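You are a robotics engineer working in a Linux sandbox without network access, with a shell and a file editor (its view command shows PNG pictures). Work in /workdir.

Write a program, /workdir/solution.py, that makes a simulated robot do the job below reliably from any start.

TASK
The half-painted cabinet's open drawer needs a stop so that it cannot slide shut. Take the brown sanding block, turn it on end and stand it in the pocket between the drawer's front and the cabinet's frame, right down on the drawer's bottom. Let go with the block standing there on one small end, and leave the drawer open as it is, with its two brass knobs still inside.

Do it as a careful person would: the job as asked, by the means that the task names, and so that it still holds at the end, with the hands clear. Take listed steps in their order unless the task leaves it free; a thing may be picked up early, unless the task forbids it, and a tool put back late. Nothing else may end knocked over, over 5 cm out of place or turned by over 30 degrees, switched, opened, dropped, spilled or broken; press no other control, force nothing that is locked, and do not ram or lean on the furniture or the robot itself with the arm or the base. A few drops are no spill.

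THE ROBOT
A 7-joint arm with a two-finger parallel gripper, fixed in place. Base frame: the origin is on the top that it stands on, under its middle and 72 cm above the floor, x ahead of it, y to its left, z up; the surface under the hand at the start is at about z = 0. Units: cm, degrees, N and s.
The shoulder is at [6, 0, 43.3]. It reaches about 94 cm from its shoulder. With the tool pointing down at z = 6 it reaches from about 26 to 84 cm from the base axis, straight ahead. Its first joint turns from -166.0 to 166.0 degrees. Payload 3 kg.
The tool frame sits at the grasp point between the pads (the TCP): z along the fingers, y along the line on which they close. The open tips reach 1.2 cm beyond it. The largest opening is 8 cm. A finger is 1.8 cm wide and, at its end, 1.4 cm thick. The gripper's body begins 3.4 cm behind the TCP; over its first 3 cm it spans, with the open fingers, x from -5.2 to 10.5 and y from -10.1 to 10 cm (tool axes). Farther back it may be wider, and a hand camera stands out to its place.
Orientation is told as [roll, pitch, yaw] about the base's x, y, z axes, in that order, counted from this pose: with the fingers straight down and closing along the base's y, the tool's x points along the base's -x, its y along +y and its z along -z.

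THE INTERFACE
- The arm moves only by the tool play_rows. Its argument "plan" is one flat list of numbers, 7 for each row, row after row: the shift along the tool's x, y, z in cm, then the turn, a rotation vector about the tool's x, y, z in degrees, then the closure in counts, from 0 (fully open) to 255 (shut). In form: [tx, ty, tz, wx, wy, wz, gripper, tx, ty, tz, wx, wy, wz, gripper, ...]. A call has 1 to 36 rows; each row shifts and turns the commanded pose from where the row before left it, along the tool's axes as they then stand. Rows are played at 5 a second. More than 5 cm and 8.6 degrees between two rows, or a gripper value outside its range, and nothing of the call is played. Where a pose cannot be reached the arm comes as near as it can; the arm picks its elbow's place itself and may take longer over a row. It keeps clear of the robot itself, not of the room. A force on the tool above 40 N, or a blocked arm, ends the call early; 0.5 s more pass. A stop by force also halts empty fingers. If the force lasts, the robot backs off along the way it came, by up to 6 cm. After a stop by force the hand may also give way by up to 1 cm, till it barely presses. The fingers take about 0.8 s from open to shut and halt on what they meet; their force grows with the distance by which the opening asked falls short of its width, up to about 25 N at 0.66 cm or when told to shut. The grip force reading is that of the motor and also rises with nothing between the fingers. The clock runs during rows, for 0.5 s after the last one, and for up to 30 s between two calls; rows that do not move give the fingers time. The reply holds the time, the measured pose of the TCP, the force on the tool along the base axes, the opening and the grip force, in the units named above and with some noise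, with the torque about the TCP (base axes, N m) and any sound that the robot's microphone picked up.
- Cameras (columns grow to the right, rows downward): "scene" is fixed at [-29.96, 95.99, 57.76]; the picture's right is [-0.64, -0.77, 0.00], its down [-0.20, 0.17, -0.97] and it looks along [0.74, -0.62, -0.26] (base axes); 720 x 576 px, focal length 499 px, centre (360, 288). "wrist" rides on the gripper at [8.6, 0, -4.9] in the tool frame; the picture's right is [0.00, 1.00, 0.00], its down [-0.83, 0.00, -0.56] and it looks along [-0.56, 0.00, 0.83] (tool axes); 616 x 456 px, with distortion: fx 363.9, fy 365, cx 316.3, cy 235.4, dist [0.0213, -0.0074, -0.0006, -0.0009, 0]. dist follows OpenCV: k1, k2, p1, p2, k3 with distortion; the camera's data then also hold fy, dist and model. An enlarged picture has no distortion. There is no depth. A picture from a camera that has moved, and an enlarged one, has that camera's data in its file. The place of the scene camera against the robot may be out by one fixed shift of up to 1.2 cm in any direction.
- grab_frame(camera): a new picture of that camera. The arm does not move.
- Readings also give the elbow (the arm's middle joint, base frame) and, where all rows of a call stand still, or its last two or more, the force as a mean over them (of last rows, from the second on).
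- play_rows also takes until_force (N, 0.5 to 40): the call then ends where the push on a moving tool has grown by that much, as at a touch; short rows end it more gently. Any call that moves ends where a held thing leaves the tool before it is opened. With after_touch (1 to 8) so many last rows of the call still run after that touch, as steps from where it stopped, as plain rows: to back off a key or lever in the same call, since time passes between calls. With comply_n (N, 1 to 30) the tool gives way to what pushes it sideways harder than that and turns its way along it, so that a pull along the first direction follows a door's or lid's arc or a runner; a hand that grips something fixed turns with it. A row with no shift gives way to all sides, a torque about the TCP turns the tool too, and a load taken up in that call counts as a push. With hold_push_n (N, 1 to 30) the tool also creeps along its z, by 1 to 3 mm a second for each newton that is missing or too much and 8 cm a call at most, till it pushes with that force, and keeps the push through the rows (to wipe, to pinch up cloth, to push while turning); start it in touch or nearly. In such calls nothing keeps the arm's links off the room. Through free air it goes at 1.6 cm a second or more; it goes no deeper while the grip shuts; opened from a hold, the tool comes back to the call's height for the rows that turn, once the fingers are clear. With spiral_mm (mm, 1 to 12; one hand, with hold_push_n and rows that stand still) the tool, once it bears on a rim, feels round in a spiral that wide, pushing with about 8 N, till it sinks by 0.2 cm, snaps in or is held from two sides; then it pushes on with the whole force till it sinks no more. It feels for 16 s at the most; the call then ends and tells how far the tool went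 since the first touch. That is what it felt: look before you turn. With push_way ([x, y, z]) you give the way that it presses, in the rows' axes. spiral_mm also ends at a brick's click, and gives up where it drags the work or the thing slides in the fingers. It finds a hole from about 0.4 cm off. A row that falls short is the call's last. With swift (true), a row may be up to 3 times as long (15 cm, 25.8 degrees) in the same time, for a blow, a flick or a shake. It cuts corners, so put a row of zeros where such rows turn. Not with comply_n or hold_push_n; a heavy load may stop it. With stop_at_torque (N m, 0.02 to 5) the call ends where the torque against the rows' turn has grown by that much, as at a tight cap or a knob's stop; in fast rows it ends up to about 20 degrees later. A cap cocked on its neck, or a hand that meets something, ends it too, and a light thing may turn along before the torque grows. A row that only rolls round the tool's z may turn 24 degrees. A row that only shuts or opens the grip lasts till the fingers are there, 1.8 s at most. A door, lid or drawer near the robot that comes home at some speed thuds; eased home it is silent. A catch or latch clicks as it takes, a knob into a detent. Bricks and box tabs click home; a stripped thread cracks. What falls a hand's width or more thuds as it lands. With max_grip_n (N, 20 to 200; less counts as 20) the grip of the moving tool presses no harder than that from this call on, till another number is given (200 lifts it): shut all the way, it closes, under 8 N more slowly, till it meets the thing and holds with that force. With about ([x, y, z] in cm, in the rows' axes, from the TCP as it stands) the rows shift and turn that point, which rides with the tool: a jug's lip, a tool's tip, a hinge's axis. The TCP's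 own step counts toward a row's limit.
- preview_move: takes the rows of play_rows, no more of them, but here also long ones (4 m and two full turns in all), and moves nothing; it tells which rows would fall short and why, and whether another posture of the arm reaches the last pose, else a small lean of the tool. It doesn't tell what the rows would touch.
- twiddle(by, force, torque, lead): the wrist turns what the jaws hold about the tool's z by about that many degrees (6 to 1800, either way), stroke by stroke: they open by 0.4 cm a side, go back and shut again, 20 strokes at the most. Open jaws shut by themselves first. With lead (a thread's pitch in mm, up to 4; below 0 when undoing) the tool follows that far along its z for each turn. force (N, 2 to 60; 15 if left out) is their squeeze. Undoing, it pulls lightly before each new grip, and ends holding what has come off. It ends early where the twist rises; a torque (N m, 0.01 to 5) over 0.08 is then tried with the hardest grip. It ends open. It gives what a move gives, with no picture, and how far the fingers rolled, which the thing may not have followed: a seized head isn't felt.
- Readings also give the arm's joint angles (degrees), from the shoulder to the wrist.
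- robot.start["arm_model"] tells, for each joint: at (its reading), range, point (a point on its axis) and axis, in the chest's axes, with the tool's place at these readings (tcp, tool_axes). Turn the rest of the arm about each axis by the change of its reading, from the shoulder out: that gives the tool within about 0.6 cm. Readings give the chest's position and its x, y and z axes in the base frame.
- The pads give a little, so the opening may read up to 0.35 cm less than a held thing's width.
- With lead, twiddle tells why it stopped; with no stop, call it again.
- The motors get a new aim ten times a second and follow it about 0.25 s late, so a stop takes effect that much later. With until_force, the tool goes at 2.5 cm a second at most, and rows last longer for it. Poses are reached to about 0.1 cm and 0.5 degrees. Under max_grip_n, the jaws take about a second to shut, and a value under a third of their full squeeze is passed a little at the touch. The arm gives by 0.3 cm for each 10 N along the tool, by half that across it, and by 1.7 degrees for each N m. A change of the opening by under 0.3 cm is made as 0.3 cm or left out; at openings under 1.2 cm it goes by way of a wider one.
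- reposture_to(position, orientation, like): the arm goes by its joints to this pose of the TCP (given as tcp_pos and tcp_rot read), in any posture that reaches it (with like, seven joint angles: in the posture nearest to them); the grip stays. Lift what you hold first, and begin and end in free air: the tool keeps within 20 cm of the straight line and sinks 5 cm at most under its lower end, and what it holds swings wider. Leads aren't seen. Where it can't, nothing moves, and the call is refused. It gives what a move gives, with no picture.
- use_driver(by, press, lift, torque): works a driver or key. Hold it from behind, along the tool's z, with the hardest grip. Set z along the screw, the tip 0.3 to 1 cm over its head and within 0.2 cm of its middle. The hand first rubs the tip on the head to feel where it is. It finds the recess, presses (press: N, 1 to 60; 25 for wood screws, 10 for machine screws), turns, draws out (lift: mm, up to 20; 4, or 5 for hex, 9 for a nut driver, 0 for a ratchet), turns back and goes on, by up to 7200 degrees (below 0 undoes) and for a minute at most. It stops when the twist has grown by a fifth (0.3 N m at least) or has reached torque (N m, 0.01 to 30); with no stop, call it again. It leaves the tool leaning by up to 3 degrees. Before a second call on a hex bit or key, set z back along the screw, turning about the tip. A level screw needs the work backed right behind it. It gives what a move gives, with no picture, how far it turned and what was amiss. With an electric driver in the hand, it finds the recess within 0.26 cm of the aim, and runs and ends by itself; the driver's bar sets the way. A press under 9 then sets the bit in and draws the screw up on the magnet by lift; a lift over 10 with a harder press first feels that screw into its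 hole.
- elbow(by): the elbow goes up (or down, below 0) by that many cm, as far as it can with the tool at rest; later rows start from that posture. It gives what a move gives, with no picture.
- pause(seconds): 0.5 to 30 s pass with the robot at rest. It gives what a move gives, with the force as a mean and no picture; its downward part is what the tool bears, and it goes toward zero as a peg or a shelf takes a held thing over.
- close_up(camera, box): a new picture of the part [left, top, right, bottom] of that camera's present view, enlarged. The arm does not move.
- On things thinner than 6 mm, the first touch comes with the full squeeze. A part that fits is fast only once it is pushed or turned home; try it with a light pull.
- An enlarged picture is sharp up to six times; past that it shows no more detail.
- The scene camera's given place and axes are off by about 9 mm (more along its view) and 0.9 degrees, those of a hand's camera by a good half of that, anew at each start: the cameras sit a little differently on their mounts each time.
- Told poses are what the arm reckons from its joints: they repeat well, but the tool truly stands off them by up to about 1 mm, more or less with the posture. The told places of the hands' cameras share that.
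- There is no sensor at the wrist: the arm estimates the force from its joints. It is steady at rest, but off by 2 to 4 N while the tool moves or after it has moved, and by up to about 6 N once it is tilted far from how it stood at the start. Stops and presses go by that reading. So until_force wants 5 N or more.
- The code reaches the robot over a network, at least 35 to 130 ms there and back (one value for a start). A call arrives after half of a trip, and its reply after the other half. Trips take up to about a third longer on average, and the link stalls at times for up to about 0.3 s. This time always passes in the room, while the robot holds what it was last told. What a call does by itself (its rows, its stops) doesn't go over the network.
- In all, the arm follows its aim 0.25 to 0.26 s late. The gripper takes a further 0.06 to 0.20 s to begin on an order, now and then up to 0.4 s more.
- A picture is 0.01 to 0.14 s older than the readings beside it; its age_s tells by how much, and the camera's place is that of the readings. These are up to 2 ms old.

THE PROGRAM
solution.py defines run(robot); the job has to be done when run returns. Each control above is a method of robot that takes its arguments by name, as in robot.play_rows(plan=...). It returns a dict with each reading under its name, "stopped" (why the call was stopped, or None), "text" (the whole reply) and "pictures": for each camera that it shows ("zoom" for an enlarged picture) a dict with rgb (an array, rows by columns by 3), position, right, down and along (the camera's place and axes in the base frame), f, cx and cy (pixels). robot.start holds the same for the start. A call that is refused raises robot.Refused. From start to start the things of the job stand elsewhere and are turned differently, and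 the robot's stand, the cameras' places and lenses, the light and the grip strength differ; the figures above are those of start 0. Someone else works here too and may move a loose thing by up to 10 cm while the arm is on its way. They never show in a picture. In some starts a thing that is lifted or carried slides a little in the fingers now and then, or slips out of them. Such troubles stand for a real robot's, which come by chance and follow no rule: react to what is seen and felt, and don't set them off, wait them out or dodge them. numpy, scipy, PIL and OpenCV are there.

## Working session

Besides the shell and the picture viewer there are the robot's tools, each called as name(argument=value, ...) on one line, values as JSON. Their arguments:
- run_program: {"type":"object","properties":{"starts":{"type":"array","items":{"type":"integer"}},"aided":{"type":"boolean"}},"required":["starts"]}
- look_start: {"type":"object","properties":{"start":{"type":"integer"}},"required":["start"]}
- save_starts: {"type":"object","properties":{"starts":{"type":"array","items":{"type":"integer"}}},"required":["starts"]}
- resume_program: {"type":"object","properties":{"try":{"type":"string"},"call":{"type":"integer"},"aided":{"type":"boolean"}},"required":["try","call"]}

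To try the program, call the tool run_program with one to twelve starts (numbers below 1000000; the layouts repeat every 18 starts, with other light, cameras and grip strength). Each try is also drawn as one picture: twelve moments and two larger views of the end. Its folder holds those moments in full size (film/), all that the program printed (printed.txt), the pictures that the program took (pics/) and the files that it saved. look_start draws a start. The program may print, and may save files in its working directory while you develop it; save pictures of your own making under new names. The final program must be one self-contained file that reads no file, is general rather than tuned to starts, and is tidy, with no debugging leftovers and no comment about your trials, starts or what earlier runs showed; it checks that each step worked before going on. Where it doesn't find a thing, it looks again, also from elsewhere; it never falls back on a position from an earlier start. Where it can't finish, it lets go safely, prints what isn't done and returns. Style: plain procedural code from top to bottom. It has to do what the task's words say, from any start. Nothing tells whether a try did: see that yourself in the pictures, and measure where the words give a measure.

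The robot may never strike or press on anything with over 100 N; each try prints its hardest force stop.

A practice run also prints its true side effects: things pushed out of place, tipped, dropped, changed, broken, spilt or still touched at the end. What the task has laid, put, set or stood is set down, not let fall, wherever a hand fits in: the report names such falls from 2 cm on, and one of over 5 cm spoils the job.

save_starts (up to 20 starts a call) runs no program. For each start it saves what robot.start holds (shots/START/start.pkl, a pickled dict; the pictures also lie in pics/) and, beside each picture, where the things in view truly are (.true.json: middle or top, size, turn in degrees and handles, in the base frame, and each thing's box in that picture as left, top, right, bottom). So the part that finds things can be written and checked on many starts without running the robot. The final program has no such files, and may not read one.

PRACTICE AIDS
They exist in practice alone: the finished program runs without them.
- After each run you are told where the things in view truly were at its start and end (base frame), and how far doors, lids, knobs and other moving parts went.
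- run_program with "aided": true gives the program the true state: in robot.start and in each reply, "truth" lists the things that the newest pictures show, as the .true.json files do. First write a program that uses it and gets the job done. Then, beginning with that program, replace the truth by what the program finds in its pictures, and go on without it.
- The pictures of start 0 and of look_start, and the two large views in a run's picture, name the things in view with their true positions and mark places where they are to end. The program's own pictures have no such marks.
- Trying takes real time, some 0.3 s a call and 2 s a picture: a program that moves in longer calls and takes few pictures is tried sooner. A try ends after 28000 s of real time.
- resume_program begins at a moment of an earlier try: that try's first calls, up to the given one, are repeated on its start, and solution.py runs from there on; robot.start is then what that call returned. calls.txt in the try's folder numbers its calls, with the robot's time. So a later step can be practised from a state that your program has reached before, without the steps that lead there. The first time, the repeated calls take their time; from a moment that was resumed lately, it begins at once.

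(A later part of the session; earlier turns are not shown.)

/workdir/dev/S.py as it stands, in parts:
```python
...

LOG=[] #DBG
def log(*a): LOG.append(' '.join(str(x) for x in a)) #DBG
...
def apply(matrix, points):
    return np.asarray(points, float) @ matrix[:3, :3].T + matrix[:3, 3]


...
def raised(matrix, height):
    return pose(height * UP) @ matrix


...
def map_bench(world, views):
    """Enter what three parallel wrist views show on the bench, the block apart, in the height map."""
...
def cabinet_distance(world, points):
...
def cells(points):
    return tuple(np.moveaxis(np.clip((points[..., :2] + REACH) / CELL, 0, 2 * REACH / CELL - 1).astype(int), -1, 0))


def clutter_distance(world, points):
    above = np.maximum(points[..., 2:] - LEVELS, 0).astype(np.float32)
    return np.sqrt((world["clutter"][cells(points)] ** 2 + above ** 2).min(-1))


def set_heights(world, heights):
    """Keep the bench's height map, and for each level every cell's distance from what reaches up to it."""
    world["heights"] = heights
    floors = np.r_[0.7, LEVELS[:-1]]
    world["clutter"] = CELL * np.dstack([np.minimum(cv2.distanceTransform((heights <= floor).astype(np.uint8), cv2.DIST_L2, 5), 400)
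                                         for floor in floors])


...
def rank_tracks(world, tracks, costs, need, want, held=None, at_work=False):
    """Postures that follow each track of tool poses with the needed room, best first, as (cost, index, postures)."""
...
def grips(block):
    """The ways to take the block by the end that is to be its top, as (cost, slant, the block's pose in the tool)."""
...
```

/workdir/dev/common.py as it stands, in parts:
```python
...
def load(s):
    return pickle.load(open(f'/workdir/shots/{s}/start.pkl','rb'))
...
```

```bash
cd /workdir && sed -n 420,820p dev/S.py
```

```text
# ---------------------------------------------------------------- following the block by its speckles

def face_marks(view, block, margin):
    """For each face that is in good view, its speckles as (points in the block's frame, descriptors)."""
    marks = {}
    eye = within(block, view["pose"][:3, 3])
    shade = np.log(view["grey"] + 12)
    for axis, side in itertools.product(range(3), (-1, 1)):
        normal, across, down = np.roll(np.eye(3), -axis, axis=0)
        middle = side * normal * BLOCK / 2
        if side * normal @ (eye - middle) < 0.2 * np.linalg.norm(eye - middle):
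            continue
        corner = middle - (across + down) * (BLOCK / 2 + margin)
        steps = np.array([across, down]) / 24
        columns, rows = np.meshgrid(*(np.arange((BLOCK @ way + 2 * margin) * 24) for way in (across, down)))
        pixels = project(view, apply(block, corner + np.stack([columns, rows], -1) @ steps))
        usable = ~grown(sample(view["fingers"].astype(np.float32), pixels, 1.0) > 0.5, 4)
        image = sample(shade, pixels, float(np.median(shade)))
        image = np.clip(128 + 350 * (image - cv2.GaussianBlur(image, (0, 0), 10)), 0, 255).astype(np.uint8)
        keys, descriptors = cv2.SIFT_create(nfeatures=1500).detectAndCompute(image, usable.astype(np.uint8))
        if len(keys) > 10:
            marks[axis, side] = corner + np.array([key.pt for key in keys]) @ steps, descriptors
    return marks


def match_block(view, marks, guess):
    """The pose near the guess at which the picture shows the block's known speckles, or None."""
    points, pixels = [], []
    for face, (seen, descriptors) in face_marks(view, guess, 2.5).items():
        if face not in marks:
            continue
        pairs = [best for best, second in cv2.BFMatcher().knnMatch(marks[face][1], descriptors, k=2)
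                 if best.distance < 0.8 * second.distance]
        if len(pairs) < 10:
            continue
        known, now = marks[face][0][[pair.queryIdx for pair in pairs]], seen[[pair.trainIdx for pair in pairs]]
        _, agree = cv2.findHomography(np.delete(known, face[0], 1), np.delete(now, face[0], 1), cv2.RANSAC, 0.08)
        if agree is not None and agree.sum() >= 10:
            points.extend(known[agree[:, 0] > 0])
            pixels.extend(project(view, apply(guess, now[agree[:, 0] > 0])))
    if len(points) < 12:
        return None
    fit = least_squares(lambda trial: np.r_[(project(view, apply(guess @ nudge(trial), points)) - pixels).ravel(), trial / 30],
                        np.zeros(6), loss="soft_l1")
    log('match',len(points),fit.x.round(2),np.abs(fit.fun).mean().round(2)) #DBG
    return guess @ nudge(fit.x) if np.abs(fit.fun).mean() < 1.5 else None


def follow_block(view, marks, guess):
    """The block's pose, where it may have swung or tipped from the guess about the line between the fingers."""
    for swing in (0, -25, 25, -50, 50, -75, 75):
        swung = view["tool"] @ pose(rotation=turn("y", swing)) @ np.linalg.inv(view["tool"]) @ guess
        block = match_block(view, marks, swung)
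        if block is not None:
            return block if difference(block, swung)[1] < 3 else match_block(view, marks, block)
    return None


# ---------------------------------------------------------------- the things on the bench

def stereo_points(view, hidden, others):
    """The points in space of a picture's edges, matched in the other (view, hidden) pairs level by level."""
    def detail(each):
        image = np.log(each["grey"] + 12)
        return cv2.GaussianBlur(image, (0, 0), 0.7) - cv2.GaussianBlur(image, (0, 0), 3)

    def summed(image):
        return cv2.blur(image, (5, 5))

    own = np.ascontiguousarray(detail(view)[::2, ::2])
    rows, columns = np.indices(own.shape)
    origin = view["pose"][:3, 3]
    way = rays(view, 2 * np.stack([columns, rows], -1)).reshape(*own.shape, 3)
    way /= np.minimum(way[..., 2:], -0.2)
    nearest = max(origin[2] - 42, 14)
    levels = origin[2] - 1 / np.arange(1 / (origin[2] + 3), 1 / nearest, 1 / (view["focal"][0] * 7))
    power = summed(own * own)
    worst = np.ones((len(levels), *own.shape), np.float32)
    for other, other_hidden in others:
        layers = np.dstack([detail(other), ~other_hidden]).astype(np.float32)
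        for index, level in enumerate(levels):
            where = project(other, origin + way * (level - origin[2])).astype(np.float32)
            warped, seen = cv2.split(cv2.remap(layers, where, None, cv2.INTER_LINEAR))
            match = 2 * summed(own * warped) / (power + summed(warped * warped) + 1e-5)
            worst[index] = np.minimum(worst[index], np.where(seen > 0.99, match, -1))
    best = np.clip(worst.argmax(0), 1, len(levels) - 2)
    below, peak, above = (worst[best + shift, rows, columns] for shift in (-1, 0, 1))
    rival = np.where(np.abs(np.arange(len(levels))[:, None, None] - best) > 4, worst, -1).max(0)
    good = (peak > 0.7) & (peak > rival + 0.1) & (np.abs(own) > 0.015) & ~hidden[::2, ::2]
    between = np.clip((above - below) / np.maximum(4 * peak - 2 * above - 2 * below, 1e-3), -0.5, 0.5)
    heights = np.interp((best + between)[good], np.arange(len(levels)), levels)
    return origin + way[good] * (heights - origin[2])[:, None]


def map_bench(world, views):
    """Enter what three parallel wrist views show on the bench, the block apart, in the height map."""
    views = [corrected(world, view) for view in views]
    masks = [hidden_part(world, view) for view in views]
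    block = apply(world["block"], CORNERS * BLOCK)
    pairs = [(view, mask | grown(hull_mask(view, block), 8)) for view, mask in zip(views, masks)]
    points = np.concatenate([stereo_points(*pair, pairs[:index] + pairs[index + 1:]) for index, pair in enumerate(pairs)])
    points = points[cKDTree(points).query_ball_point(points, 1.0, return_length=True) > 14]
    grid = cell_places()
    seen = np.ones(grid.shape[:2], bool)
    for (view, mask), height in itertools.product(zip(views, masks), (0, UNSEEN_HEIGHT)):
        pixels = project(view, np.dstack([grid, np.full(seen.shape, height)]))
        seen &= sample(mask.astype(np.float32), pixels, 1.0) < 0.5
    heights = np.where(seen, 0, world["heights"])
    np.maximum.at(heights, cells(points), points[:, 2])
    set_heights(world, heights)
    seen[cells(points)] = False
    world["bare"] = CELL * cv2.distanceTransform(seen.astype(np.uint8), cv2.DIST_L2, 5)


def find_knobs(world, view):
    """The brass knobs that a view shows in the drawer, as (x, y) in the cabinet's frame."""
    patches, count = ndimage.label(ndimage.binary_fill_holes(coloured(view, (42, 65), (0.35, 1.1)) & ~view["fingers"]))
    knobs = []
    for number in np.flatnonzero(np.bincount(patches.ravel())[1:] > 40) + 1:
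        pixels = np.argwhere(patches == number)[:, ::-1]
        middle = on_level(view, pixels.mean(0), DRAWER_BOTTOM + 2)[0]
        area = len(pixels) * (within(view["pose"], middle)[2] / view["focal"][0]) ** 2
        x, y, _ = within(world["cabinet"], middle)
        if 1.5 < area < 15 and -world["drawer_out"] < x < 4 and abs(y) < 16:
            knobs.append((x, y))
    return knobs


# ---------------------------------------------------------------- the arm and its clearance

# Spheres (x, y, z, radius) round the hand, in the tool's frame.
HAND = np.array([(0, y, z, 2.3) for y in np.linspace(-8.4, 8.4, 7) for z in (-5.4, -9.6)]
                + [(-4.2, y, z, 1.4) for y in (-0.8, 0.8) for z in (-5.6, -7.6)]
                + [(9.5, 0, -6.8, 2.3), (5.5, 0, -8.4, 1.5), (0, -7.5, -14, 3.0), (0, 8.5, -12.5, 2.8)]
                + [(0, 0, z, 5.3) for z in (-15, -20, -25)])
FINGERS = np.array([(0, side * y, z, 1.0) for side in (-1, 1) for y, z in ((4.6, 0.2), (4.9, -1.2), (5.9, -2.6))])
# Spheres round the links: (joint, joint whose axis runs along the link, distance along it,
# distance along the joint's own axis, radius).
LINKS = ([(1, 2, along, 0, 7.0) for along in (12, 19, 26)] + [(3, 2, 0, across, 7.0) for across in (-6, 0, 6)]
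         + [(5, 4, along, 0, 7.0) for along in (-32, -27, -22)]
         + [(5, 4, -18, 5, 5.5), (5, 4, -13, 8, 5.0), (5, 4, -7, 9, 5.0), (5, 4, 0, 8, 6.2), (5, 4, 0, 1, 6.5)])
STAND = [((-22, -13, 0), (17, 24, 10)), ((-10, -12, 0), (17, 12, 50))]
POLE = ((-21, 14, 0), (-13, 23, 200))
CELL, REACH = 0.5, 110
LEVELS = np.array([1.0, 1.8, 2.8, 4, 5.5, 7, 8.2, 9.4, 10.6, 12, 15, 19, 24, 30, 36, 45, 70])
UNSEEN_HEIGHT = 11.5


def arm_frames(model, postures):
    """For each posture the joints' points and axes and the tool's pose."""
    rotation, shift = np.tile(np.eye(3), (len(postures), 1, 1)), np.tile(model["chest"], (len(postures), 1))
    points, axes = [], []
    for point, axis, angle in zip(model["point"], model["axis"], np.radians(postures - model["at"]).T):
        points.append(rotation @ point + shift)
        axes.append(rotation @ axis)
        rotation = Rotation.from_rotvec(axes[-1] * angle[:, None]).as_matrix() @ rotation
        shift = points[-1] - rotation @ point
    tools = np.tile(np.eye(4), (len(postures), 1, 1))
    tools[:, :3, :3], tools[:, :3, 3] = rotation @ model["tool_axes"].T, rotation @ model["tcp"] + shift
    return np.stack(points, 1), np.stack(axes, 1), tools


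def solve_postures(model, goals, seeds, rounds):
    """Postures near the seeds that reach the goals, and how freely the tool can move in each (0: not reached)."""
    low, high = model["range"].T + [[4], [-4]]
    postures = seeds.copy()
    for _ in range(rounds):
        points, axes, tools = arm_frames(model, postures)
        twist = Rotation.from_matrix(goals[:, :3, :3] @ tools[:, :3, :3].transpose(0, 2, 1)).as_rotvec()
        error = np.hstack([goals[:, :3, 3] - tools[:, :3, 3], 25 * twist])
        jacobian = np.concatenate([np.cross(axes, tools[:, None, :3, 3] - points), 25 * axes], 2)
        normal = jacobian.transpose(0, 2, 1) @ jacobian
        change = np.degrees(jacobian @ np.linalg.solve(normal + 2 * np.eye(6), error[..., None]))[..., 0]
        postures += change / np.maximum(np.abs(change).max(1, keepdims=True) / 20, 1)
        postures[:, :6] = np.clip(postures[:, :6], low[:6], high[:6])
    postures[:, 6] = (postures[:, 6] - low[6]) % 360 + low[6]
    reached = (np.linalg.norm(error, axis=1) < 0.05) & ((postures > low + 2) & (postures < high - 2)).all(1)
    return postures, reached * np.sqrt(np.abs(np.linalg.eigvalsh(normal)[:, 0]))


def cabinet_distance(world, points):
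    if world["cabinet"] is None:
        return np.full(points.shape[:-1], np.inf)
    local, out = within(world["cabinet"], points), world["drawer_out"]
    parts = [((0, -HALF_WIDTH, 0), (DEPTH, HALF_WIDTH, 53.3)),
             ((5, -HALF_WIDTH, 0), (DEPTH, HALF_WIDTH, 59.5)),
             ((12.5, -HALF_WIDTH, 0), (DEPTH, HALF_WIDTH, 68.1)),
             ((-out, -HALF_INNER, DRAWER_UNDER), (0, HALF_INNER, DRAWER_BOTTOM + 2.6)),
             ((-out, -HALF_INNER, DRAWER_UNDER), (DRAWER_FRONT - out, HALF_INNER, DRAWER_RIM)),
             ((-out, -HALF_INNER, DRAWER_UNDER), (0, -15.3, DRAWER_RIM)),
             ((-out, 15.3, DRAWER_UNDER), (0, HALF_INNER, DRAWER_RIM)),
             ((-out - 4, -3, 41.5), (-out, 3, 49.5)),  # the drawer's pull
             ((-3, -16, 20.5), (0, -13, 23.5)),  # the door's knob
             ((0, -12, 52), (5.5, -3, 54.4)), ((0, -25, 52), (5.5, -12, 56)),  # the brush on the top
             ((DEPTH + 10, -200, 0), (100, 200, 200))]  # the wall
    return np.min([box_distance(local, *part) for part in parts], axis=0) - world["cabinet_doubt"]


def cell_places():
    middles = np.arange(-REACH, REACH, CELL) + CELL / 2
    return np.stack(np.meshgrid(middles, middles, indexing="ij"), -1)


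def cells(points):
    return tuple(np.moveaxis(np.clip((points[..., :2] + REACH) / CELL, 0, 2 * REACH / CELL - 1).astype(int), -1, 0))


def clutter_distance(world, points):
    above = np.maximum(points[..., 2:] - LEVELS, 0).astype(np.float32)
    return np.sqrt((world["clutter"][cells(points)] ** 2 + above ** 2).min(-1))


def set_heights(world, heights):
    """Keep the bench's height map, and for each level every cell's distance from what reaches up to it."""
    world["heights"] = heights
    floors = np.r_[0.7, LEVELS[:-1]]
    world["clutter"] = CELL * np.dstack([np.minimum(cv2.distanceTransform((heights <= floor).astype(np.uint8), cv2.DIST_L2, 5), 400)
                                         for floor in floors])


def block_spheres(block):
    core = [(x, y, 0) for x in (-4.1, -1.4, 1.4, 4.1) for y in (-1.7, 1.7)]
    return np.column_stack([apply(block, core), np.full(len(core), 2.2)])


def clearance(world, postures, held=None, at_work=False):
    """The least room, for each posture, between the arm with what it holds and everything else.

    At work the hand may be round the block and just above the bench.
    """
    points, axes, tools = arm_frames(world["arm"], postures)
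    spheres = np.vstack([HAND, FINGERS] + ([] if held is None else [block_spheres(held)]))
    links = np.stack([points[:, joint] + along * axes[:, link] + across * axes[:, joint]
                      for joint, link, along, across, _ in LINKS], 1)
    centres = np.concatenate([links, spheres[:, :3] @ tools[:, :3, :3].transpose(0, 2, 1) + tools[:, None, :3, 3]], 1)
    radii = np.r_[[link[-1] for link in LINKS], spheres[:, 3]]
    distance = np.min([cabinet_distance(world, centres), clutter_distance(world, centres), box_distance(centres, *POLE)], axis=0)
    wrist = len(LINKS) - 2
    for part in STAND:
        distance[:, wrist:] = np.minimum(distance[:, wrist:], box_distance(centres[:, wrist:], *part))
    distance[:, :len(LINKS)] = np.minimum(distance[:, :len(LINKS)], links[..., 2])
    if at_work:
        scrapes = (centres[..., 2] - radii)[:, :len(LINKS) + len(HAND)].min(1) < 0.8
        return np.where(scrapes, -1, (distance - radii).min(1))
    distance = np.minimum(distance, centres[..., 2])
    if world["block"] is not None:
        distance = np.minimum(distance, box_distance(within(world["block"], centres), -BLOCK / 2, BLOCK / 2))
    return (distance - radii).min(1)


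def rank_tracks(world, tracks, costs, need, want, held=None, at_work=False):
    """Postures that follow each track of tool poses with the needed room, best first, as (cost, index, postures)."""
    swings = np.array([0, -30, 30, -60, 60])
    index = np.repeat(np.arange(len(tracks)), len(swings))
    tracks, swing = np.asarray(tracks), np.tile(swings, len(tracks))
    wrist = tracks[index, 0, :3, 3] - 20 * tracks[index, 0, :3, 2] - world["arm"]["point"][0]
    seeds = np.tile([0.0, 25, 0, 95, 0, 70, 0], (len(index), 1))
    seeds[:, 0], seeds[:, 2] = heading(wrist.T) + swing, -swing
    seeds[:, 6] = heading(wrist.T) - heading(-tracks[index, 0, :3, 0].T)
    postures, cost = seeds[:, None], np.asarray(costs, float)[index]
    room, freedom = np.full(len(index), float(want)), np.full(len(index), 7.0)
    for step in range(tracks.shape[1]):
        solved, free = solve_postures(world["arm"], tracks[index, step], postures[:, -1], 12 if step else 35)
        keep = (free > 2) & ((step == 0) | (np.abs(solved - postures[:, -1]).max(1) < 40))
        if not keep.any():
            return []
        room[keep] = np.minimum(room[keep], clearance(world, solved[keep], held, at_work))
        keep &= room >= need
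        postures = np.concatenate([postures, solved[:, None]], 1)[keep]
        index, cost, room, freedom = index[keep], cost[keep], room[keep], np.minimum(freedom, free)[keep]
        if not keep.any():
            return []
    postures = postures[:, 1:]
    cost += 10 * ((want - room) / (want - need)) ** 2 + 0.15 * (7 - freedom) ** 2 + np.abs(postures[:, 0, 2]) / 60
    cost += np.abs(postures[:, 0] - world["posture"]) @ [2, 2, 2, 2, 1, 1, 1] / 300
    return [(cost[best], index[best], postures[best], room[best], freedom[best]) for best in np.argsort(cost)]


def plan_route(world, goal):
    """Postures from the present one to the goal, joined by straight moves of the joints that keep clear of things."""
    lever = np.array([1.1, 1.1, 0.9, 0.9, 0.45, 0.5, 0.2])
    ends = np.array([world["posture"], goal])
    end_room = clearance(world, ends, world["held"])

    def free(postures, margin):
        from_ends = np.linalg.norm((postures[:, None] - ends) * lever, axis=2)
        return clearance(world, postures, world["held"]) >= np.minimum(margin, (end_room - 0.4 + 0.1 * from_ends).min(1))

    def open_between(a, b, margin):
        return free(np.linspace(a, b, 2 + int(np.linalg.norm((b - a) * lever) / 1.5)), margin).all()

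    chance = np.random.default_rng(0)
    low, high = world["arm"]["range"].T + [[6], [-6]]
    for margin, count, spread in ((5, 300, 16), (4, 500, 25), (2.5, 800, 30)):
        nodes = ends[0] + np.clip(chance.uniform(-0.2, 1.2, (count, 1)), 0, 1) * (ends[1] - ends[0])
        nodes = np.clip(nodes + chance.normal(0, spread, nodes.shape) * chance.uniform(0.2, 1, (count, 1)), low, high)
        nodes = np.vstack([ends, nodes[free(nodes, margin + 1)]])
        lengths = np.linalg.norm((nodes[:, None] - nodes) * lever, axis=2)
        lengths, checked = 3 + lengths + lengths ** 2 / 200, set()
        for _ in range(600):
            total, before = dijkstra(lengths, indices=1, return_predecessors=True)
            if not np.isfinite(total[0]):
                break
            route = [0]
            while route[-1] != 1:
                route.append(before[route[-1]])
            for a, b in set(zip(route, route[1:])) - checked:
                checked.add((a, b))
                if not open_between(nodes[a], nodes[b], margin):
                    lengths[a, b] = lengths[b, a] = np.inf
            if np.isfinite(lengths[route[:-1], route[1:]]).all():
                short = [0]
                while short[-1] != 1:
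                    short.append(next(node for node in route[::-1] if open_between(nodes[short[-1]], nodes[node], margin)))
                return nodes[short]
    return None


# ---------------------------------------------------------------- moving and looking

def note(world, reply):
    """Keep a reply's readings; gives why the call was stopped, if it was."""
    world["tool"] = pose(reply["tcp_pos"], turn("xyz", reply["tcp_rot"]) @ DOWN)
    world["posture"], world["opening"] = np.array(reply["joint angles"], float), reply["opening"]
    log('   @',reply['clock'],reply['tcp_pos'],reply['tcp_rot'],reply['ft_force'],reply['opening'],reply['grasp_force'],reply['stopped'],[l for l in reply['text'].split('\n') if l.split(':')[0] not in ('clock','tcp_pos','tcp_rot','ft_force','wrist_torque','opening','grasp_force','joint angles','elbow','chest position','chest axes',"joints allow a turn about the tool's z of")]) #DBG
    return reply["stopped"]


def travel(robot, world, route):
    for start, end in zip(route, route[1:]):
        legs = 1 + int((np.abs(end - start) / [40, 40, 40, 40, 60, 60, 120]).max())
        for posture in np.linspace(start, end, legs + 1)[1:]:
            tool = arm_frames(world["arm"], posture[None])[2][0]
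            angles = Rotation.from_matrix(tool[:3, :3] @ DOWN).as_euler("xyz", degrees=True)
            reply = robot.reposture_to(position=tool[:3, 3].tolist(), orientation=angles.tolist(), like=posture.tolist())
            stopped = note(world, reply)
            log('travel',posture.round(0),'dev',np.abs(world['posture']-posture).max().round(1),'elbow',np.linalg.norm(np.diff(arm_frames(world['arm'],np.array([posture,world['posture']]))[0][:,3:5],axis=0),axis=2).round(1),'room',clearance(world,world['posture'][None],world['held']).round(1)) #DBG
            if stopped:
                raise Trouble(f"the arm was stopped on its way ({stopped})")


def go_to_best(robot, world, ranked, aim):
    """Go to the start of the best track to which there is a way; gives its index and postures."""
    for _, index, postures, *_ in ranked[:6]:
        route = plan_route(world, postures[0])
        log('go',aim,len(ranked),index,_,None if route is None else len(route)) #DBG
        if route is not None:
            travel(robot, world, route)
            return index, postures
    raise NoWay(f"there is no clear way to {aim}")


def glide(robot, world, goal, step=1.5, **stops):
    """Move the tool straight to the goal; gives why it was stopped, if it was."""
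    rotation, shift = world["tool"][:3, :3], goal[:3, 3] - world["tool"][:3, 3]
    twist = Rotation.from_matrix(rotation.T @ goal[:3, :3]).as_rotvec(degrees=True)
    count = min(36, 1 + int(max(np.linalg.norm(shift) / step, np.linalg.norm(twist) / 3)))
    plan = []
    for row in range(count):
        axes = rotation @ Rotation.from_rotvec(twist * row / count, degrees=True).as_matrix()
        plan += [*(shift @ axes / count).tolist(), *(twist / count).tolist(), world["grip"]]
    log('glide',goal[:3,3].round(2),Rotation.from_matrix(goal[:3, :3] @ DOWN).as_euler("xyz", degrees=True).round(1),stops) #DBG
    return note(world, robot.play_rows(plan=plan, **stops))


def rise(robot, world, height):
    stopped = glide(robot, world, raised(world["tool"], height))
    if stopped:
        raise Trouble(f"the hand was stopped as it rose ({stopped})")


def set_grip(robot, world, closure):
    world["grip"] = closure
    note(world, robot.play_rows(plan=[0, 0, 0, 0, 0, 0, closure] * 3))


def room_along(world, goals, held=None):
    """The least room as the tool moves on through these poses; below zero where it cannot."""
    posture, room = world["posture"][None], np.inf
    for goal in goals:
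        posture, freedom = solve_postures(world["arm"], goal[None], posture, 15)
        room = min(room, clearance(world, posture, held, at_work=True)[0] if freedom[0] > 1 else -9)
    return room


def look(robot, world):
    """A wrist view, taken once the arm has settled."""
    note(world, robot.pause(seconds=0.5))
    reply = robot.grab_frame(camera="wrist") #DBG
    for t in reply.get('truth',[]): #DBG
        if t['name']=='sanding block': log('TRUTH',t['centre'],t['yaw'],t['tilt'],t['foot_top_z']) #DBG
    view = make_view(reply["pictures"]["wrist"]) #DBG
#REL    view = make_view(robot.grab_frame(camera="wrist")["pictures"]["wrist"])
    return corrected(world, {**view, "told": view["pose"], "tool": world["tool"], "opening": world["opening"]})


def go_look(robot, world, target, distances, bearings, aim, shifts=((0, 0, 0),)):
    """Wrist views down on the target, one for each shift; bearings maps the camera's possible headings to costs."""
    tracks, costs = [], []
```

```bash
cd /workdir && sed -n 820,1171p dev/S.py
```

```text
    tracks, costs = [], []
    for (rank, distance), bearing, slant in itertools.product(enumerate(distances), bearings, (10, 20, 30, 42)):
        axes = turn("z", bearing) @ turn("y", -slant) @ np.array([[0.0, 1, 0], [1, 0, 0], [0, 0, -1]])
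        eye = target - distance * axes @ (0, -0.15, 0.99)
        tracks.append([pose(eye + turn("z", bearing) @ shift, axes) @ np.linalg.inv(world["camera"]) for shift in shifts])
        costs.append(bearings[bearing] + 3 * rank + (slant / 20) ** 2)
    _, postures = go_to_best(robot, world, rank_tracks(world, tracks, costs, 2.5, 6, world["held"]), aim)
    views = [look(robot, world)]
    for posture in postures[1:]:
        travel(robot, world, [world["posture"], posture])
        views.append(look(robot, world))
    return views


# ---------------------------------------------------------------- the steps of the job

def place_cabinet(world, values, doubt):
    world.update(cabinet=pose((values[0], values[1], 0), turn("z", values[2])), cabinet_doubt=doubt)


def measure_drawer(world):
    """Fit the cabinet, the drawer and the knobs to the view from above, with what is known of the camera's mount."""
    view = corrected(world, world["drawer_view"])
    values = np.array([*world["cabinet"][:2, 3], heading(world["cabinet"][:3, 0]), world["drawer_out"]])
    for reach in (3, 1):
        values, _, share = fit_cabinet(view, values, reach, 2)
    log('cabinet',values.round(2),round(share,2)) #DBG
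    if share < 0.75 or not DRAWER_FRONT + 5 < values[3] < DRAWER_TRAVEL + 2.5:
        world["drawer_view"] = None
        raise Trouble("the open drawer does not show from above")
    place_cabinet(world, values, 0.3 if mount_known(world) else 2)
    world["drawer_out"] = min(values[3], DRAWER_TRAVEL)
    world["knobs"] = find_knobs(world, view)
    log('knobs',np.round(world['knobs'],1).tolist()) #DBG


def find_cabinet(robot, world):
    """Find the cabinet with the scene camera, else from high up with both cameras, then measure it from above."""
    found = search_cabinet(make_view(robot.grab_frame(camera="scene")["pictures"]["scene"]))
    for bearing in (0, 55, -55, 110, -110):
        if found is not None:
            break
        if world["cabinet"] is None:
            set_heights(world, np.where(np.linalg.norm(cell_places(), axis=2) > 38, LEVELS[-1], UNSEEN_HEIGHT))
        go_to_best(robot, world, [(0, 0, np.array([[bearing, -35.0, 0, 85, 0, 115, 0]]))], "a lookout")
        found = search_cabinet(make_view(robot.grab_frame(camera="scene")["pictures"]["scene"]))
        if found is None:
            found = search_cabinet(look(robot, world))
    if found is None:
        raise Trouble("the cabinet is not in sight")
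    place_cabinet(world, found, 5)
    set_heights(world, np.full(world["heights"].shape, UNSEEN_HEIGHT))
    bearings = {found[2] + swing: (swing / 25) ** 2 for swing in range(-60, 61, 20)}
    world["drawer_view"], = go_look(robot, world, apply(world["cabinet"], (-7, 0, 48)), (36, 42), bearings, "the drawer")
    measure_drawer(world)


def likely_places(robot, world):
    """Where to look for the block: at speckled brown patches in the scene camera, then all round the cabinet."""
    scene = make_view(robot.grab_frame(camera="scene")["pictures"]["scene"])
    cabinet = world["cabinet"]
    x, y, yaw = fit_cabinet(scene, np.array([*cabinet[:2, 3], heading(cabinet[:3, 0])]), 2, 2)[0]
    hidden = grown(draw_cabinet(scene, pose((x, y, 0), turn("z", yaw)), world["drawer_out"]) > 0, 4)
    patches = []
    for overlap, place in block_candidates(scene, hidden)[:3]:
        if overlap > 0.3:
            size = np.array(hidden.shape[::-1])
            corner = np.clip(project(scene, resting(*place)[:3, 3]) - size / 8, 0, 0.75 * size).astype(int)
            zoom = robot.close_up(camera="scene", box=[*corner.tolist(), *(corner + size // 4).tolist()])
            zoom = make_view(zoom["pictures"]["zoom"])
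            grain = speckle(zoom, ~grown(cork_mask(zoom), 2), resting(*place))
            log('patch',round(overlap,2),np.round(place,1),round(grain,3)) #DBG
            patches.append((overlap * min(grain, 0.035), resting(*place)[:3, 3]))
    around = apply(cabinet, [(x, y, 0) for x in (-40, -18, 8) for y in (-55, -28, 0, 28, 55) if x < 0 or y])
    around = sorted((place for place in around if 20 < np.linalg.norm(place) < 95),
                    key=lambda place: np.linalg.norm(place[:2] - world["tool"][:2, 3]))
    return [place for _, place in sorted(patches, key=lambda patch: -patch[0])] + around


def find_block(robot, world):
    """Find the block with the wrist camera."""
    for place in likely_places(robot, world):
        try:
            view, = go_look(robot, world, place, (48, 38, 62), dict.fromkeys(range(0, 360, 30), 0), "a view of the bench")
        except NoWay:
            continue
        if sight_block(world, view):
            return
    raise Trouble("the block is nowhere to be seen on the bench")


def survey(robot, world):
    """See the block from a new side, which also tells the camera's mount, and map what stands round it."""
    first = heading(world["spots"][-1]["sights"][0][0]["told"][:3, 0]) - 90
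    swings = range(0, 360, 30) if mount_known(world) else range(60, 301, 20)
    bearings = {first + swing: 0 if mount_known(world) else 150 / abs(wrapped(swing)) for swing in swings}
    block = world["block"]
    views = go_look(robot, world, block[:3, 3], (55, 46), bearings, "a view of the block",
                    ((0, -3.5, 0), (0, 3.5, 0), (-6, 0, 0)))
    for view in views:
        if not sight_block(world, corrected(world, view)):
            raise Trouble("the block is no longer in sight")
    if not mount_known(world) or difference(block, world["block"])[0] > 4:
        raise Trouble("the block has been moved")
    measure_drawer(world)
    map_bench(world, views)
    world["surveyed"] = True


def grips(block):
    """The ways to take the block by the end that is to be its top, as (cost, slant, the block's pose in the tool)."""
    face = int(np.abs(block[2, :3]).argmax())
    if face == 0:
        slants = {(0, 0): 0.5, (10, 0): 0, (20, 0): 1, (30, 0): 3}
    else:
        slants = {(45, 180): 0, (40, 180): 0, (35, 180): 1.5, (24, 0): 5, (15, 0): 6, (5, 0): 7}
    ways = []
    for ((slant, roll), cost), flip in itertools.product(slants.items(), (0, 180)):
        if face == 0:
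            turned = block @ pose(rotation=turn("zx", (180, flip)))
            forward, inset = turned[:3, 2], np.array([2.4 - BLOCK[0] / 2, 0, 0])
        else:
            turned = block @ pose(rotation=turn("xyz"[face], flip))
            forward, inset = turned[:3, 0], np.array([(2.3 - BLOCK[0] / 2, 1.5, 0), (2.7 - BLOCK[0] / 2, 0, 0.4)][face - 1])
        tool = pose(apply(turned, inset), turn("z", heading(forward)) @ turn("y", -slant) @ DOWN @ turn("z", roll))
        ways.append((cost, (slant, roll), tool, np.linalg.inv(tool) @ turned))
    return ways


def standing(foot, yaw, held):
    """The held block's pose on end at this foot, with the fingers closing across the heading `yaw`."""
    across = np.round(held[1, :3])
    own = np.column_stack([(1, 0, 0), across, np.cross((1, 0, 0), across)])
    return pose(foot + UP * BLOCK[0] / 2, turn("z", yaw) @ turn("y", 90) @ own.T)


def drawer_plans(world, held):
    """Poses for the held block in the pocket, clear of the knobs, and the ranked tracks down to them."""
    middle = (DRAWER_FRONT - world["drawer_out"]) / 2
    stands, costs = [], []
    for y, swing in itertools.product(range(-8, 9, 2), (0, -12, 12, -24, 24)):
        stand = world["cabinet"] @ standing(np.array([middle, y, DRAWER_BOTTOM]), swing, held)
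        gap = knob_gap(world, stand)
        if gap > 1:
            stands.append(stand)
            costs.append((y / 2.5) ** 2 + (swing / 12) ** 2 + max(3.5 - gap, 0) ** 2)
    if not stands or lean((stands[0] @ np.linalg.inv(held))[:3, 2]) > 36:
        return [], []
    tracks = [[raised(stand, height) @ np.linalg.inv(held) for height in (OVER_DRAWER, 5, 0)] for stand in stands]
    return stands, rank_tracks(world, tracks, costs, 1, 2.5, at_work=True)


def knob_gap(world, stand):
    knobs = apply(world["cabinet"], np.reshape([(x, y, stand[2, 3]) for x, y in world["knobs"]], (-1, 3)))
    return box_distance(within(stand, knobs), -BLOCK / 2, BLOCK / 2).min(initial=20) - KNOB_RADIUS


def bench_plans(world, held, home):
    """Poses for the held block on end where it lay or on bare bench close by, and the ranked tracks down to them."""
    feet = [home + (x, y, 0) for x in range(-12, 13, 3) for y in range(-12, 13, 3)]
    chosen = [home]
    for foot in sorted(feet, key=lambda foot: -world["bare"][cells(foot)]):
        if world["bare"][cells(foot)] > 4 and min(np.linalg.norm(foot - other) for other in chosen) > 6:
            chosen.append(foot)
    stands = [standing(foot, yaw, held) for foot in chosen[:6] for yaw in range(0, 360, 20)]
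    costs = []
    for stand in stands:
        again = np.array([apply(tool, HAND[:, :3]) for _, _, tool, _ in grips(stand @ pose(rotation=turn("z", 180)))[2:4]])
        room = (np.minimum(cabinet_distance(world, again), clutter_distance(world, again)) - HAND[:, 3]).min(1).max()
        costs.append(np.linalg.norm(stand[:2, 3] - home[:2]) / 8 + max(4 - room, 0) ** 2)
    tracks = [[raised(stand, height) @ np.linalg.inv(held) for height in (OVER_BENCH, 0)] for stand in stands]
    return stands, rank_tracks(world, tracks, costs, 1, 4, at_work=True)


def rank_grips(world, ways):
    """The ranked tracks down to those grips with which the block can also be set down where it is to go next."""
    tracks = [[raised(tool, height) for height in (OVER_BENCH, 3, 0)] for _, _, tool, _ in ways]
    onward, ranked = {}, []
    for cost, index, *rest in rank_tracks(world, tracks, [way[0] for way in ways], 0.4, 2.5, at_work=True):
        _, slant, _, held = ways[index]
        if slant not in onward:
            if abs(world["block"][2, 0]) > 0.9:
                _, plans = drawer_plans(world, held)
            else:
                _, plans = bench_plans(world, held, world["block"][:3, 3] * (1, 1, 0))
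            onward[slant] = plans[0][0] if plans else np.inf
        if np.isfinite(onward[slant]):
            ranked.append((cost + onward[slant], index, *rest))
    log('onward',{k:round(float(v),1) for k,v in onward.items()}) #DBG
    return sorted(ranked, key=lambda entry: entry[0])


def take_block(robot, world):
    """Come down over the block, shut the fingers on it and lift it."""
    planned = world["block"]
    index, _ = go_to_best(robot, world, rank_grips(world, grips(planned)), "a grip on the block")
    log('grip',grips(planned)[index][1]) #DBG
    for height in (OVER_BENCH - 3, 0):
        if not sight_block(world, look(robot, world)) or np.greater(difference(planned, world["block"]), (1, 5)).any():
            raise Trouble("the block is not where it was")
        _, _, tool, held = grips(world["block"])[index]
        stopped = glide(robot, world, raised(tool, height), 0.5, until_force=9)
        if stopped:
            raise Trouble(f"the fingers met something on the way to the block ({stopped})")
    set_grip(robot, world, SHUT)
    if abs(world["opening"] + 0.15 - BLOCK @ np.abs(held[1, :3])) > 0.5:
        raise Trouble("the fingers did not close on the block's sides")
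    view = look(robot, world)
    held = np.linalg.inv(world["tool"]) @ tool @ held
    log('held',held[:3,3].round(2)) #DBG
    held[1, 3] = 0
    world.update(held=held, marks=face_marks(view, world["tool"] @ held, -0.3), home=world["block"][:3, 3] * (1, 1, 0),
                 taken_at=tool, block=None, width=world["opening"])
    log('marks',{k:len(v[0]) for k,v in world['marks'].items()}) #DBG
    rise(robot, world, OVER_BENCH)


def check_hold(robot, world):
    """See how the block now sits in the fingers; gives the view."""
    view = look(robot, world)
    if world["opening"] < world["width"] - 0.8:
        raise Trouble("the block has slipped out of the fingers")
    block = follow_block(view, world["marks"], world["tool"] @ world["held"])
    if block is None:
        world["marks"] = None
        raise Trouble("the block does not show clearly in the fingers")
    world["held"] = np.linalg.inv(world["tool"]) @ block
    log('hold',world['held'][:3,3].round(2),'block',block[:3,3].round(2),'lean',lean(block[:3,0]).round(1)) #DBG
    return view


def lower_onto(robot, world, stand):
    """Lower the held block to the pose `stand`, watching it in the fingers, till its foot is felt and seen to be down."""
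    for _ in range(10):
        block = world["tool"] @ world["held"]
        height = block[2, 3] - stand[2, 3]
        tool = stand @ np.linalg.inv(world["held"])
        if room_along(world, [raised(tool, height), raised(tool, height / 2), tool]) < 0.3:
            raise Trouble("the block has shifted in the fingers, which leaves the hand no room")
        touched = False
        if np.greater(difference(block, raised(stand, height)), (0.6, 2)).any():
            stopped = glide(robot, world, raised(tool, max(height, 1.5)), 0.5)
        elif height > 2:
            stopped = glide(robot, world, raised(tool, max(height - 6, 1.2)), 0.5, until_force=9)
        else:
            stopped, touched = None, bool(glide(robot, world, raised(tool, -0.9), 0.1, until_force=5))
        if stopped:
            raise Trouble(f"the block was stopped on its way down ({stopped})")
        check_hold(robot, world)
        block = world["tool"] @ world["held"]
        if touched and abs(block[2, 3] - stand[2, 3]) < 0.45 and lean(block[:3, 0]) < 3:
            return
    raise Trouble("the block does not come to stand")


def let_go(robot, world, height):
    """Open the fingers and lift the hand; gives the block's pose as it then shows, or None."""
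    block = world["tool"] @ world["held"]
    set_grip(robot, world, OPEN)
    world["held"] = None
    rise(robot, world, height)
    view = look(robot, world)
    return view, follow_block(view, world["marks"], block)


def stand_on_bench(robot, world):
    """Turn the held block on end and stand it on the bench, where it can be taken from above."""
    stands, ranked = bench_plans(world, world["held"], world["home"])
    index, _ = go_to_best(robot, world, ranked, "a spot to stand the block on")
    check_hold(robot, world)
    lower_onto(robot, world, stands[index])
    view, _ = let_go(robot, world, OVER_BENCH)
    if not sight_block(world, view) or abs(world["block"][2, 0]) < 0.9:
        raise Trouble("the block did not stay on end on the bench")


def stand_in_drawer(robot, world, stands, ranked):
    """Carry the block over the pocket, stand it on the drawer's bottom and see that it stays so."""
    index, _ = go_to_best(robot, world, ranked, "the pocket")
    knobs = find_knobs(world, check_hold(robot, world))
    log('knobs',np.round(knobs,1).tolist()) #DBG
    world["knobs"] = knobs if len(knobs) > 1 else knobs + world["knobs"]
    if knob_gap(world, stands[index]) < 0.8:
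        raise Trouble("a knob lies where the block was to stand")
    lower_onto(robot, world, stands[index])
    world["in_drawer"] = True
    _, block = let_go(robot, world, OVER_BENCH)
    if block is None:
        return False
    x, y, z = within(world["cabinet"], block[:3, 3])
    log('final',round(x,2),round(y,2),round(z,2),lean(block[:3,0]).round(1)) #DBG
    return (lean(block[:3, 0]) < 5 and abs(z - DRAWER_BOTTOM - BLOCK[0] / 2) < 0.7
            and DRAWER_FRONT - world["drawer_out"] < x < 0 and abs(y) < 13)


def recover(robot, world):
    """After a trouble: open fingers that hold nothing, and bring the hand up into free air."""
    note(world, robot.pause(seconds=1))
    if world["held"] is not None and world["opening"] < world["width"] - 0.8:
        world["held"] = None
    if world["held"] is None:
        world["surveyed"] = False
        if world["grip"] != OPEN:
            set_grip(robot, world, OPEN)
            world["block"] = None
    for _ in range(4):
        room = clearance(world, world["posture"][None], world["held"])[0]
        higher, freedom = solve_postures(world["arm"], raised(world["tool"], 3)[None], world["posture"][None], 15)
        if room > 2.5 or not freedom[0] or clearance(world, higher, at_work=True)[0] < min(room, 0.3):
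            break
        glide(robot, world, raised(world["tool"], 3), 0.5, until_force=12)


def run(robot):
    start = robot.start
    arm = {name: np.array(values, float) for name, values in start["arm_model"].items()}
    world = {"arm": {**arm, "chest": np.array(start["chest position"], float)}, "grip": OPEN,
             "mount": np.zeros(6), "spots": [], "block": None, "held": None, "surveyed": False, "in_drawer": False,
             "cabinet": None, "drawer_view": None, "drawer_out": DRAWER_TRAVEL}
    note(world, start)
    world["camera"] = np.linalg.inv(world["tool"]) @ make_view(start["pictures"]["wrist"])["pose"]
    set_heights(world, np.full(cell_places().shape[:2], UNSEEN_HEIGHT))
    done = False
    for _ in range(16):
        try:
            if world["drawer_view"] is None:
                find_cabinet(robot, world)
            if world["held"] is None:
                if world["block"] is None:
                    find_block(robot, world)
                if not world["surveyed"]:
                    survey(robot, world)
                    import pickle; pickle.dump({k:v for k,v in world.items() if k not in('clutter','spots','drawer_view')},open('world.pkl','wb')) #DBG
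                take_block(robot, world)
            check_hold(robot, world)
            stands, ranked = drawer_plans(world, world["held"])
            if ranked:
                done = stand_in_drawer(robot, world, stands, ranked)
            else:
                stand_on_bench(robot, world)
        except (Trouble, robot.Refused) as trouble:
            print(f"Trying again: {trouble}.")
            log('TROUBLE',trouble) #DBG
            recover(robot, world)
        if world["in_drawer"]:
            break
    print("Done." if done else "Not done.")
_run=run #DBG
def run(robot): #DBG
    np.set_printoptions(suppress=True,linewidth=200); LOG.clear() #DBG
    try: _run(robot) #DBG
    finally: open('log.txt','w').write('\n'.join(LOG)) #DBG
```

View /workdir/start0/pics/000_scene.png

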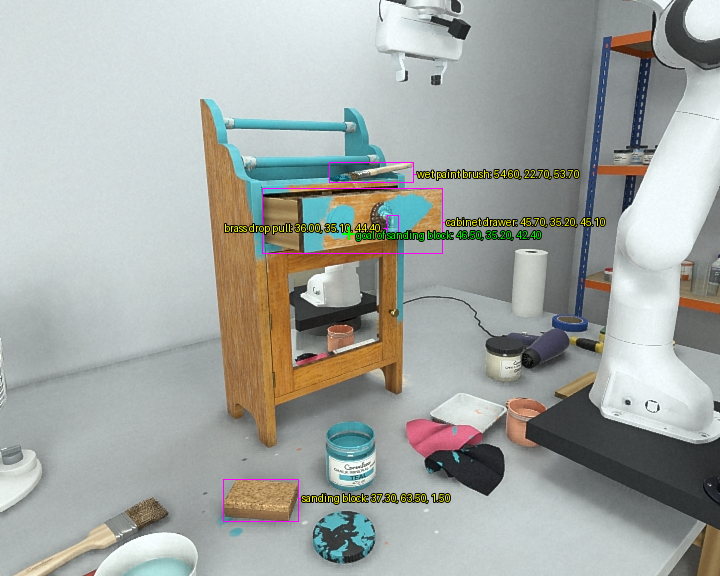

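```bash
cd /workdir/dev && cat > dbg1.py <<'E'
import pickle, numpy as np, sys, cv2
import S
np.set_printoptions(suppress=True,linewidth=200,precision=2)
w=pickle.load(open(sys.argv[1],'rb')); S.set_heights(w,w['heights'])
b=w['block']; print(b)
ways=S.grips(b)
for cost,sl,tool,held in ways:
    sph=np.vstack([S.HAND,S.FINGERS])
    c=S.apply(tool,sph[:,:3])
    print(sl,tool[:3,3],'z',tool[:3,2],'x',tool[:3,0],'cab',(S.cabinet_distance(w,c)-sph[:,3]).min().round(1),'clut',(S.clutter_distance(w,c)-sph[:,3]).min().round(1),(S.clutter_distance(w,c)-sph[:,3]).argmin(),'floor',(c[:,2]-sph[:,3])[:len(S.HAND)].min().round(1), end=' ')
    r=S.rank_tracks(w,[[S.raised(tool,h) for h in (7.5,3,0)]],[0],-20,2.5,at_work=True)
    print([(round(x[3],1),round(x[4],1)) for x in r])
h=w['heights']
img=cv2.applyColorMap(np.clip(h*16,0,255).astype(np.uint8),cv2.COLORMAP_JET)
def px(p): return tuple(int(v) for v in S.cells(np.asarray(p))[::-1])
for P in (S.apply(b,[(-5.5,-3.1,0),(5.5,-3.1,0),(5.5,3.1,0),(-5.5,3.1,0)]),S.apply(w['cabinet'],[(0,-19,0),(19,-19,0),(19,19,0),(0,19,0)])):
    cv2.polylines(img,[np.array([px(p) for p in P])],True,(255,255,255),1)
i,j=S.cells(b[:3,3])
img=img[max(i-80,0):i+80,max(j-80,0):j+80][::-1,::-1]
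cv2.imwrite('hm.png',cv2.resize(img,None,fx=4,fy=4,interpolation=cv2.INTER_NEAREST))
E
python dbg1.py ../runs/006_start0/world.pkl
```

```text
[[ 0.72 -0.69  0.   37.31]
 [ 0.69  0.72  0.   63.53]
 [ 0.    0.    1.    1.5 ]
 [ 0.    0.    0.    1.  ]]
(45, 180) [35.28 61.6   1.9 ] z [ 0.51  0.49 -0.71] x [0.51 0.49 0.71] cab 11.2 clut -1.8 13 floor 1.5 [(np.float64(-1.8), np.float64(7.0)), (np.float64(-1.8), np.float64(7.0)), (np.float64(-2.1), np.float64(7.0)), (np.float64(-1.8), np.float64(7.0)), (np.float64(-1.9), np.float64(7.0))]
(45, 180) [39.34 65.47  1.9 ] z [-0.51 -0.49 -0.71] x [-0.51 -0.49  0.71] cab 6.4 clut 0.6 28 floor 1.5 []
(40, 180) [35.28 61.6   1.9 ] z [ 0.47  0.44 -0.77] x [0.55 0.53 0.64] cab 11.0 clut -1.0 13 floor 2.1 [(np.float64(-1.0), np.float64(7.0)), (np.float64(-1.0), np.float64(7.0)), (np.float64(-1.3), np.float64(7.0)), (np.float64(-1.3), np.float64(6.9)), (np.float64(-1.5), np.float64(5.2))]
(40, 180) [39.34 65.47  1.9 ] z [-0.47 -0.44 -0.77] x [-0.55 -0.53  0.64] cab 6.3 clut 0.6 28 floor 2.1 []
(35, 180) [35.28 61.6   1.9 ] z [ 0.42  0.4  -0.82] x [0.59 0.56 0.57] cab 10.7 clut -0.2 13 floor 2.7 [(np.float64(-0.2), np.float64(7.0)), (np.float64(-0.2), np.float64(7.0)), (np.float64(-0.3), np.float64(7.0)), (np.float64(-0.8), np.float64(6.0)), (np.float64(-0.2), np.float64(3.2))]
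(35, 180) [39.34 65.47  1.9 ] z [-0.42 -0.4  -0.82] x [-0.59 -0.56  0.57] cab 6.3 clut 0.6 28 floor 2.7 []
(24, 0) [35.28 61.6   1.9 ] z [ 0.29  0.28 -0.91] x [-0.66 -0.63 -0.41] cab 10.1 clut -0.9 18 floor 1.9 [(np.float64(-0.9), np.float64(6.7)), (np.float64(-0.9), np.float64(5.4)), (np.float64(-0.9), np.float64(7.0)), (np.float64(-0.9), np.float64(7.0)), (np.float64(-0.9), np.float64(7.0))]
(24, 0) [39.34 65.47  1.9 ] z [-0.29 -0.28 -0.91] x [ 0.66  0.63 -0.41] cab 6.1 clut -0.3 12 floor 1.9 []
(15, 0) [35.28 61.6   1.9 ] z [ 0.19  0.18 -0.97] x [-0.7  -0.67 -0.26] cab 9.5 clut 1.0 18 floor 3.7 [(np.float64(0.2), np.float64(7.0)), (np.float64(1.0), np.float64(7.0)), (np.float64(1.0), np.float64(7.0)), (np.float64(1.0), np.float64(7.0)), (np.float64(-2.8), np.float64(7.0))]
(15, 0) [39.34 65.47  1.9 ] z [-0.19 -0.18 -0.97] x [ 0.7   0.67 -0.26] cab 5.7 clut -0.8 12 floor 3.7 []
(5, 0) [35.28 61.6   1.9 ] z [ 0.06  0.06 -1.  ] x [-0.72 -0.69 -0.09] cab 8.9 clut 2.3 0 floor 5.0 [(np.float64(2.3), np.float64(7.0)), (np.float64(2.3), np.float64(7.0)), (np.float64(-1.6), np.float64(7.0)), (np.float64(2.3), np.float64(7.0)), (np.float64(-4.6), np.float64(7.0))]
(5, 0) [39.34 65.47  1.9 ] z [-0.06 -0.06 -1.  ] x [ 0.72  0.69 -0.09] cab 5.5 clut -1.3 13 floor 5.0 [(np.float64(-1.3), np.float64(5.8)), (np.float64(-1.3), np.float64(5.8)), (np.float64(-1.3), np.float64(5.8)), (np.float64(-3.6), np.float64(5.8)), (np.float64(-6.0), np.float64(5.8))]
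```

View /workdir/dev/hm.png

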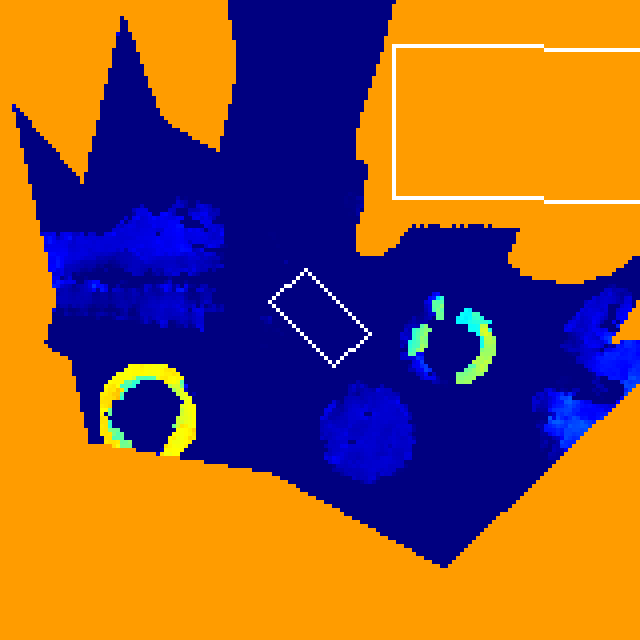

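```bash
cd /workdir/dev && python - <<'E'
s=open('S.py').read()
s=s.replace("""    map_bench(world, views)
    world["surveyed"] = True
""","""    map_bench(world, views)
    world['views']=views #DBG
    world["surveyed"] = True
""")
s=s.replace("if k not in('clutter','spots','drawer_view')},open('world.pkl','wb')) #DBG","if k not in('clutter','spots','drawer_view')},open('world.pkl','wb')) #DBG\n                    if STOP: return #DBG")
s=s.replace("LOG=[] #DBG","LOG=[]; STOP=False #DBG")
open('S.py','w').write(s)
open('../solution.py','w').write(s.replace('STOP=False','STOP=True'))
E
nproc; free -g | head -2; df -h /workdir | tail -1
```

```text
2
               total        used        free      shared  buff/cache   available
Mem:               3           0           3           0           0           3
/dev/vda        252G  1.7G   80G   3% /
```

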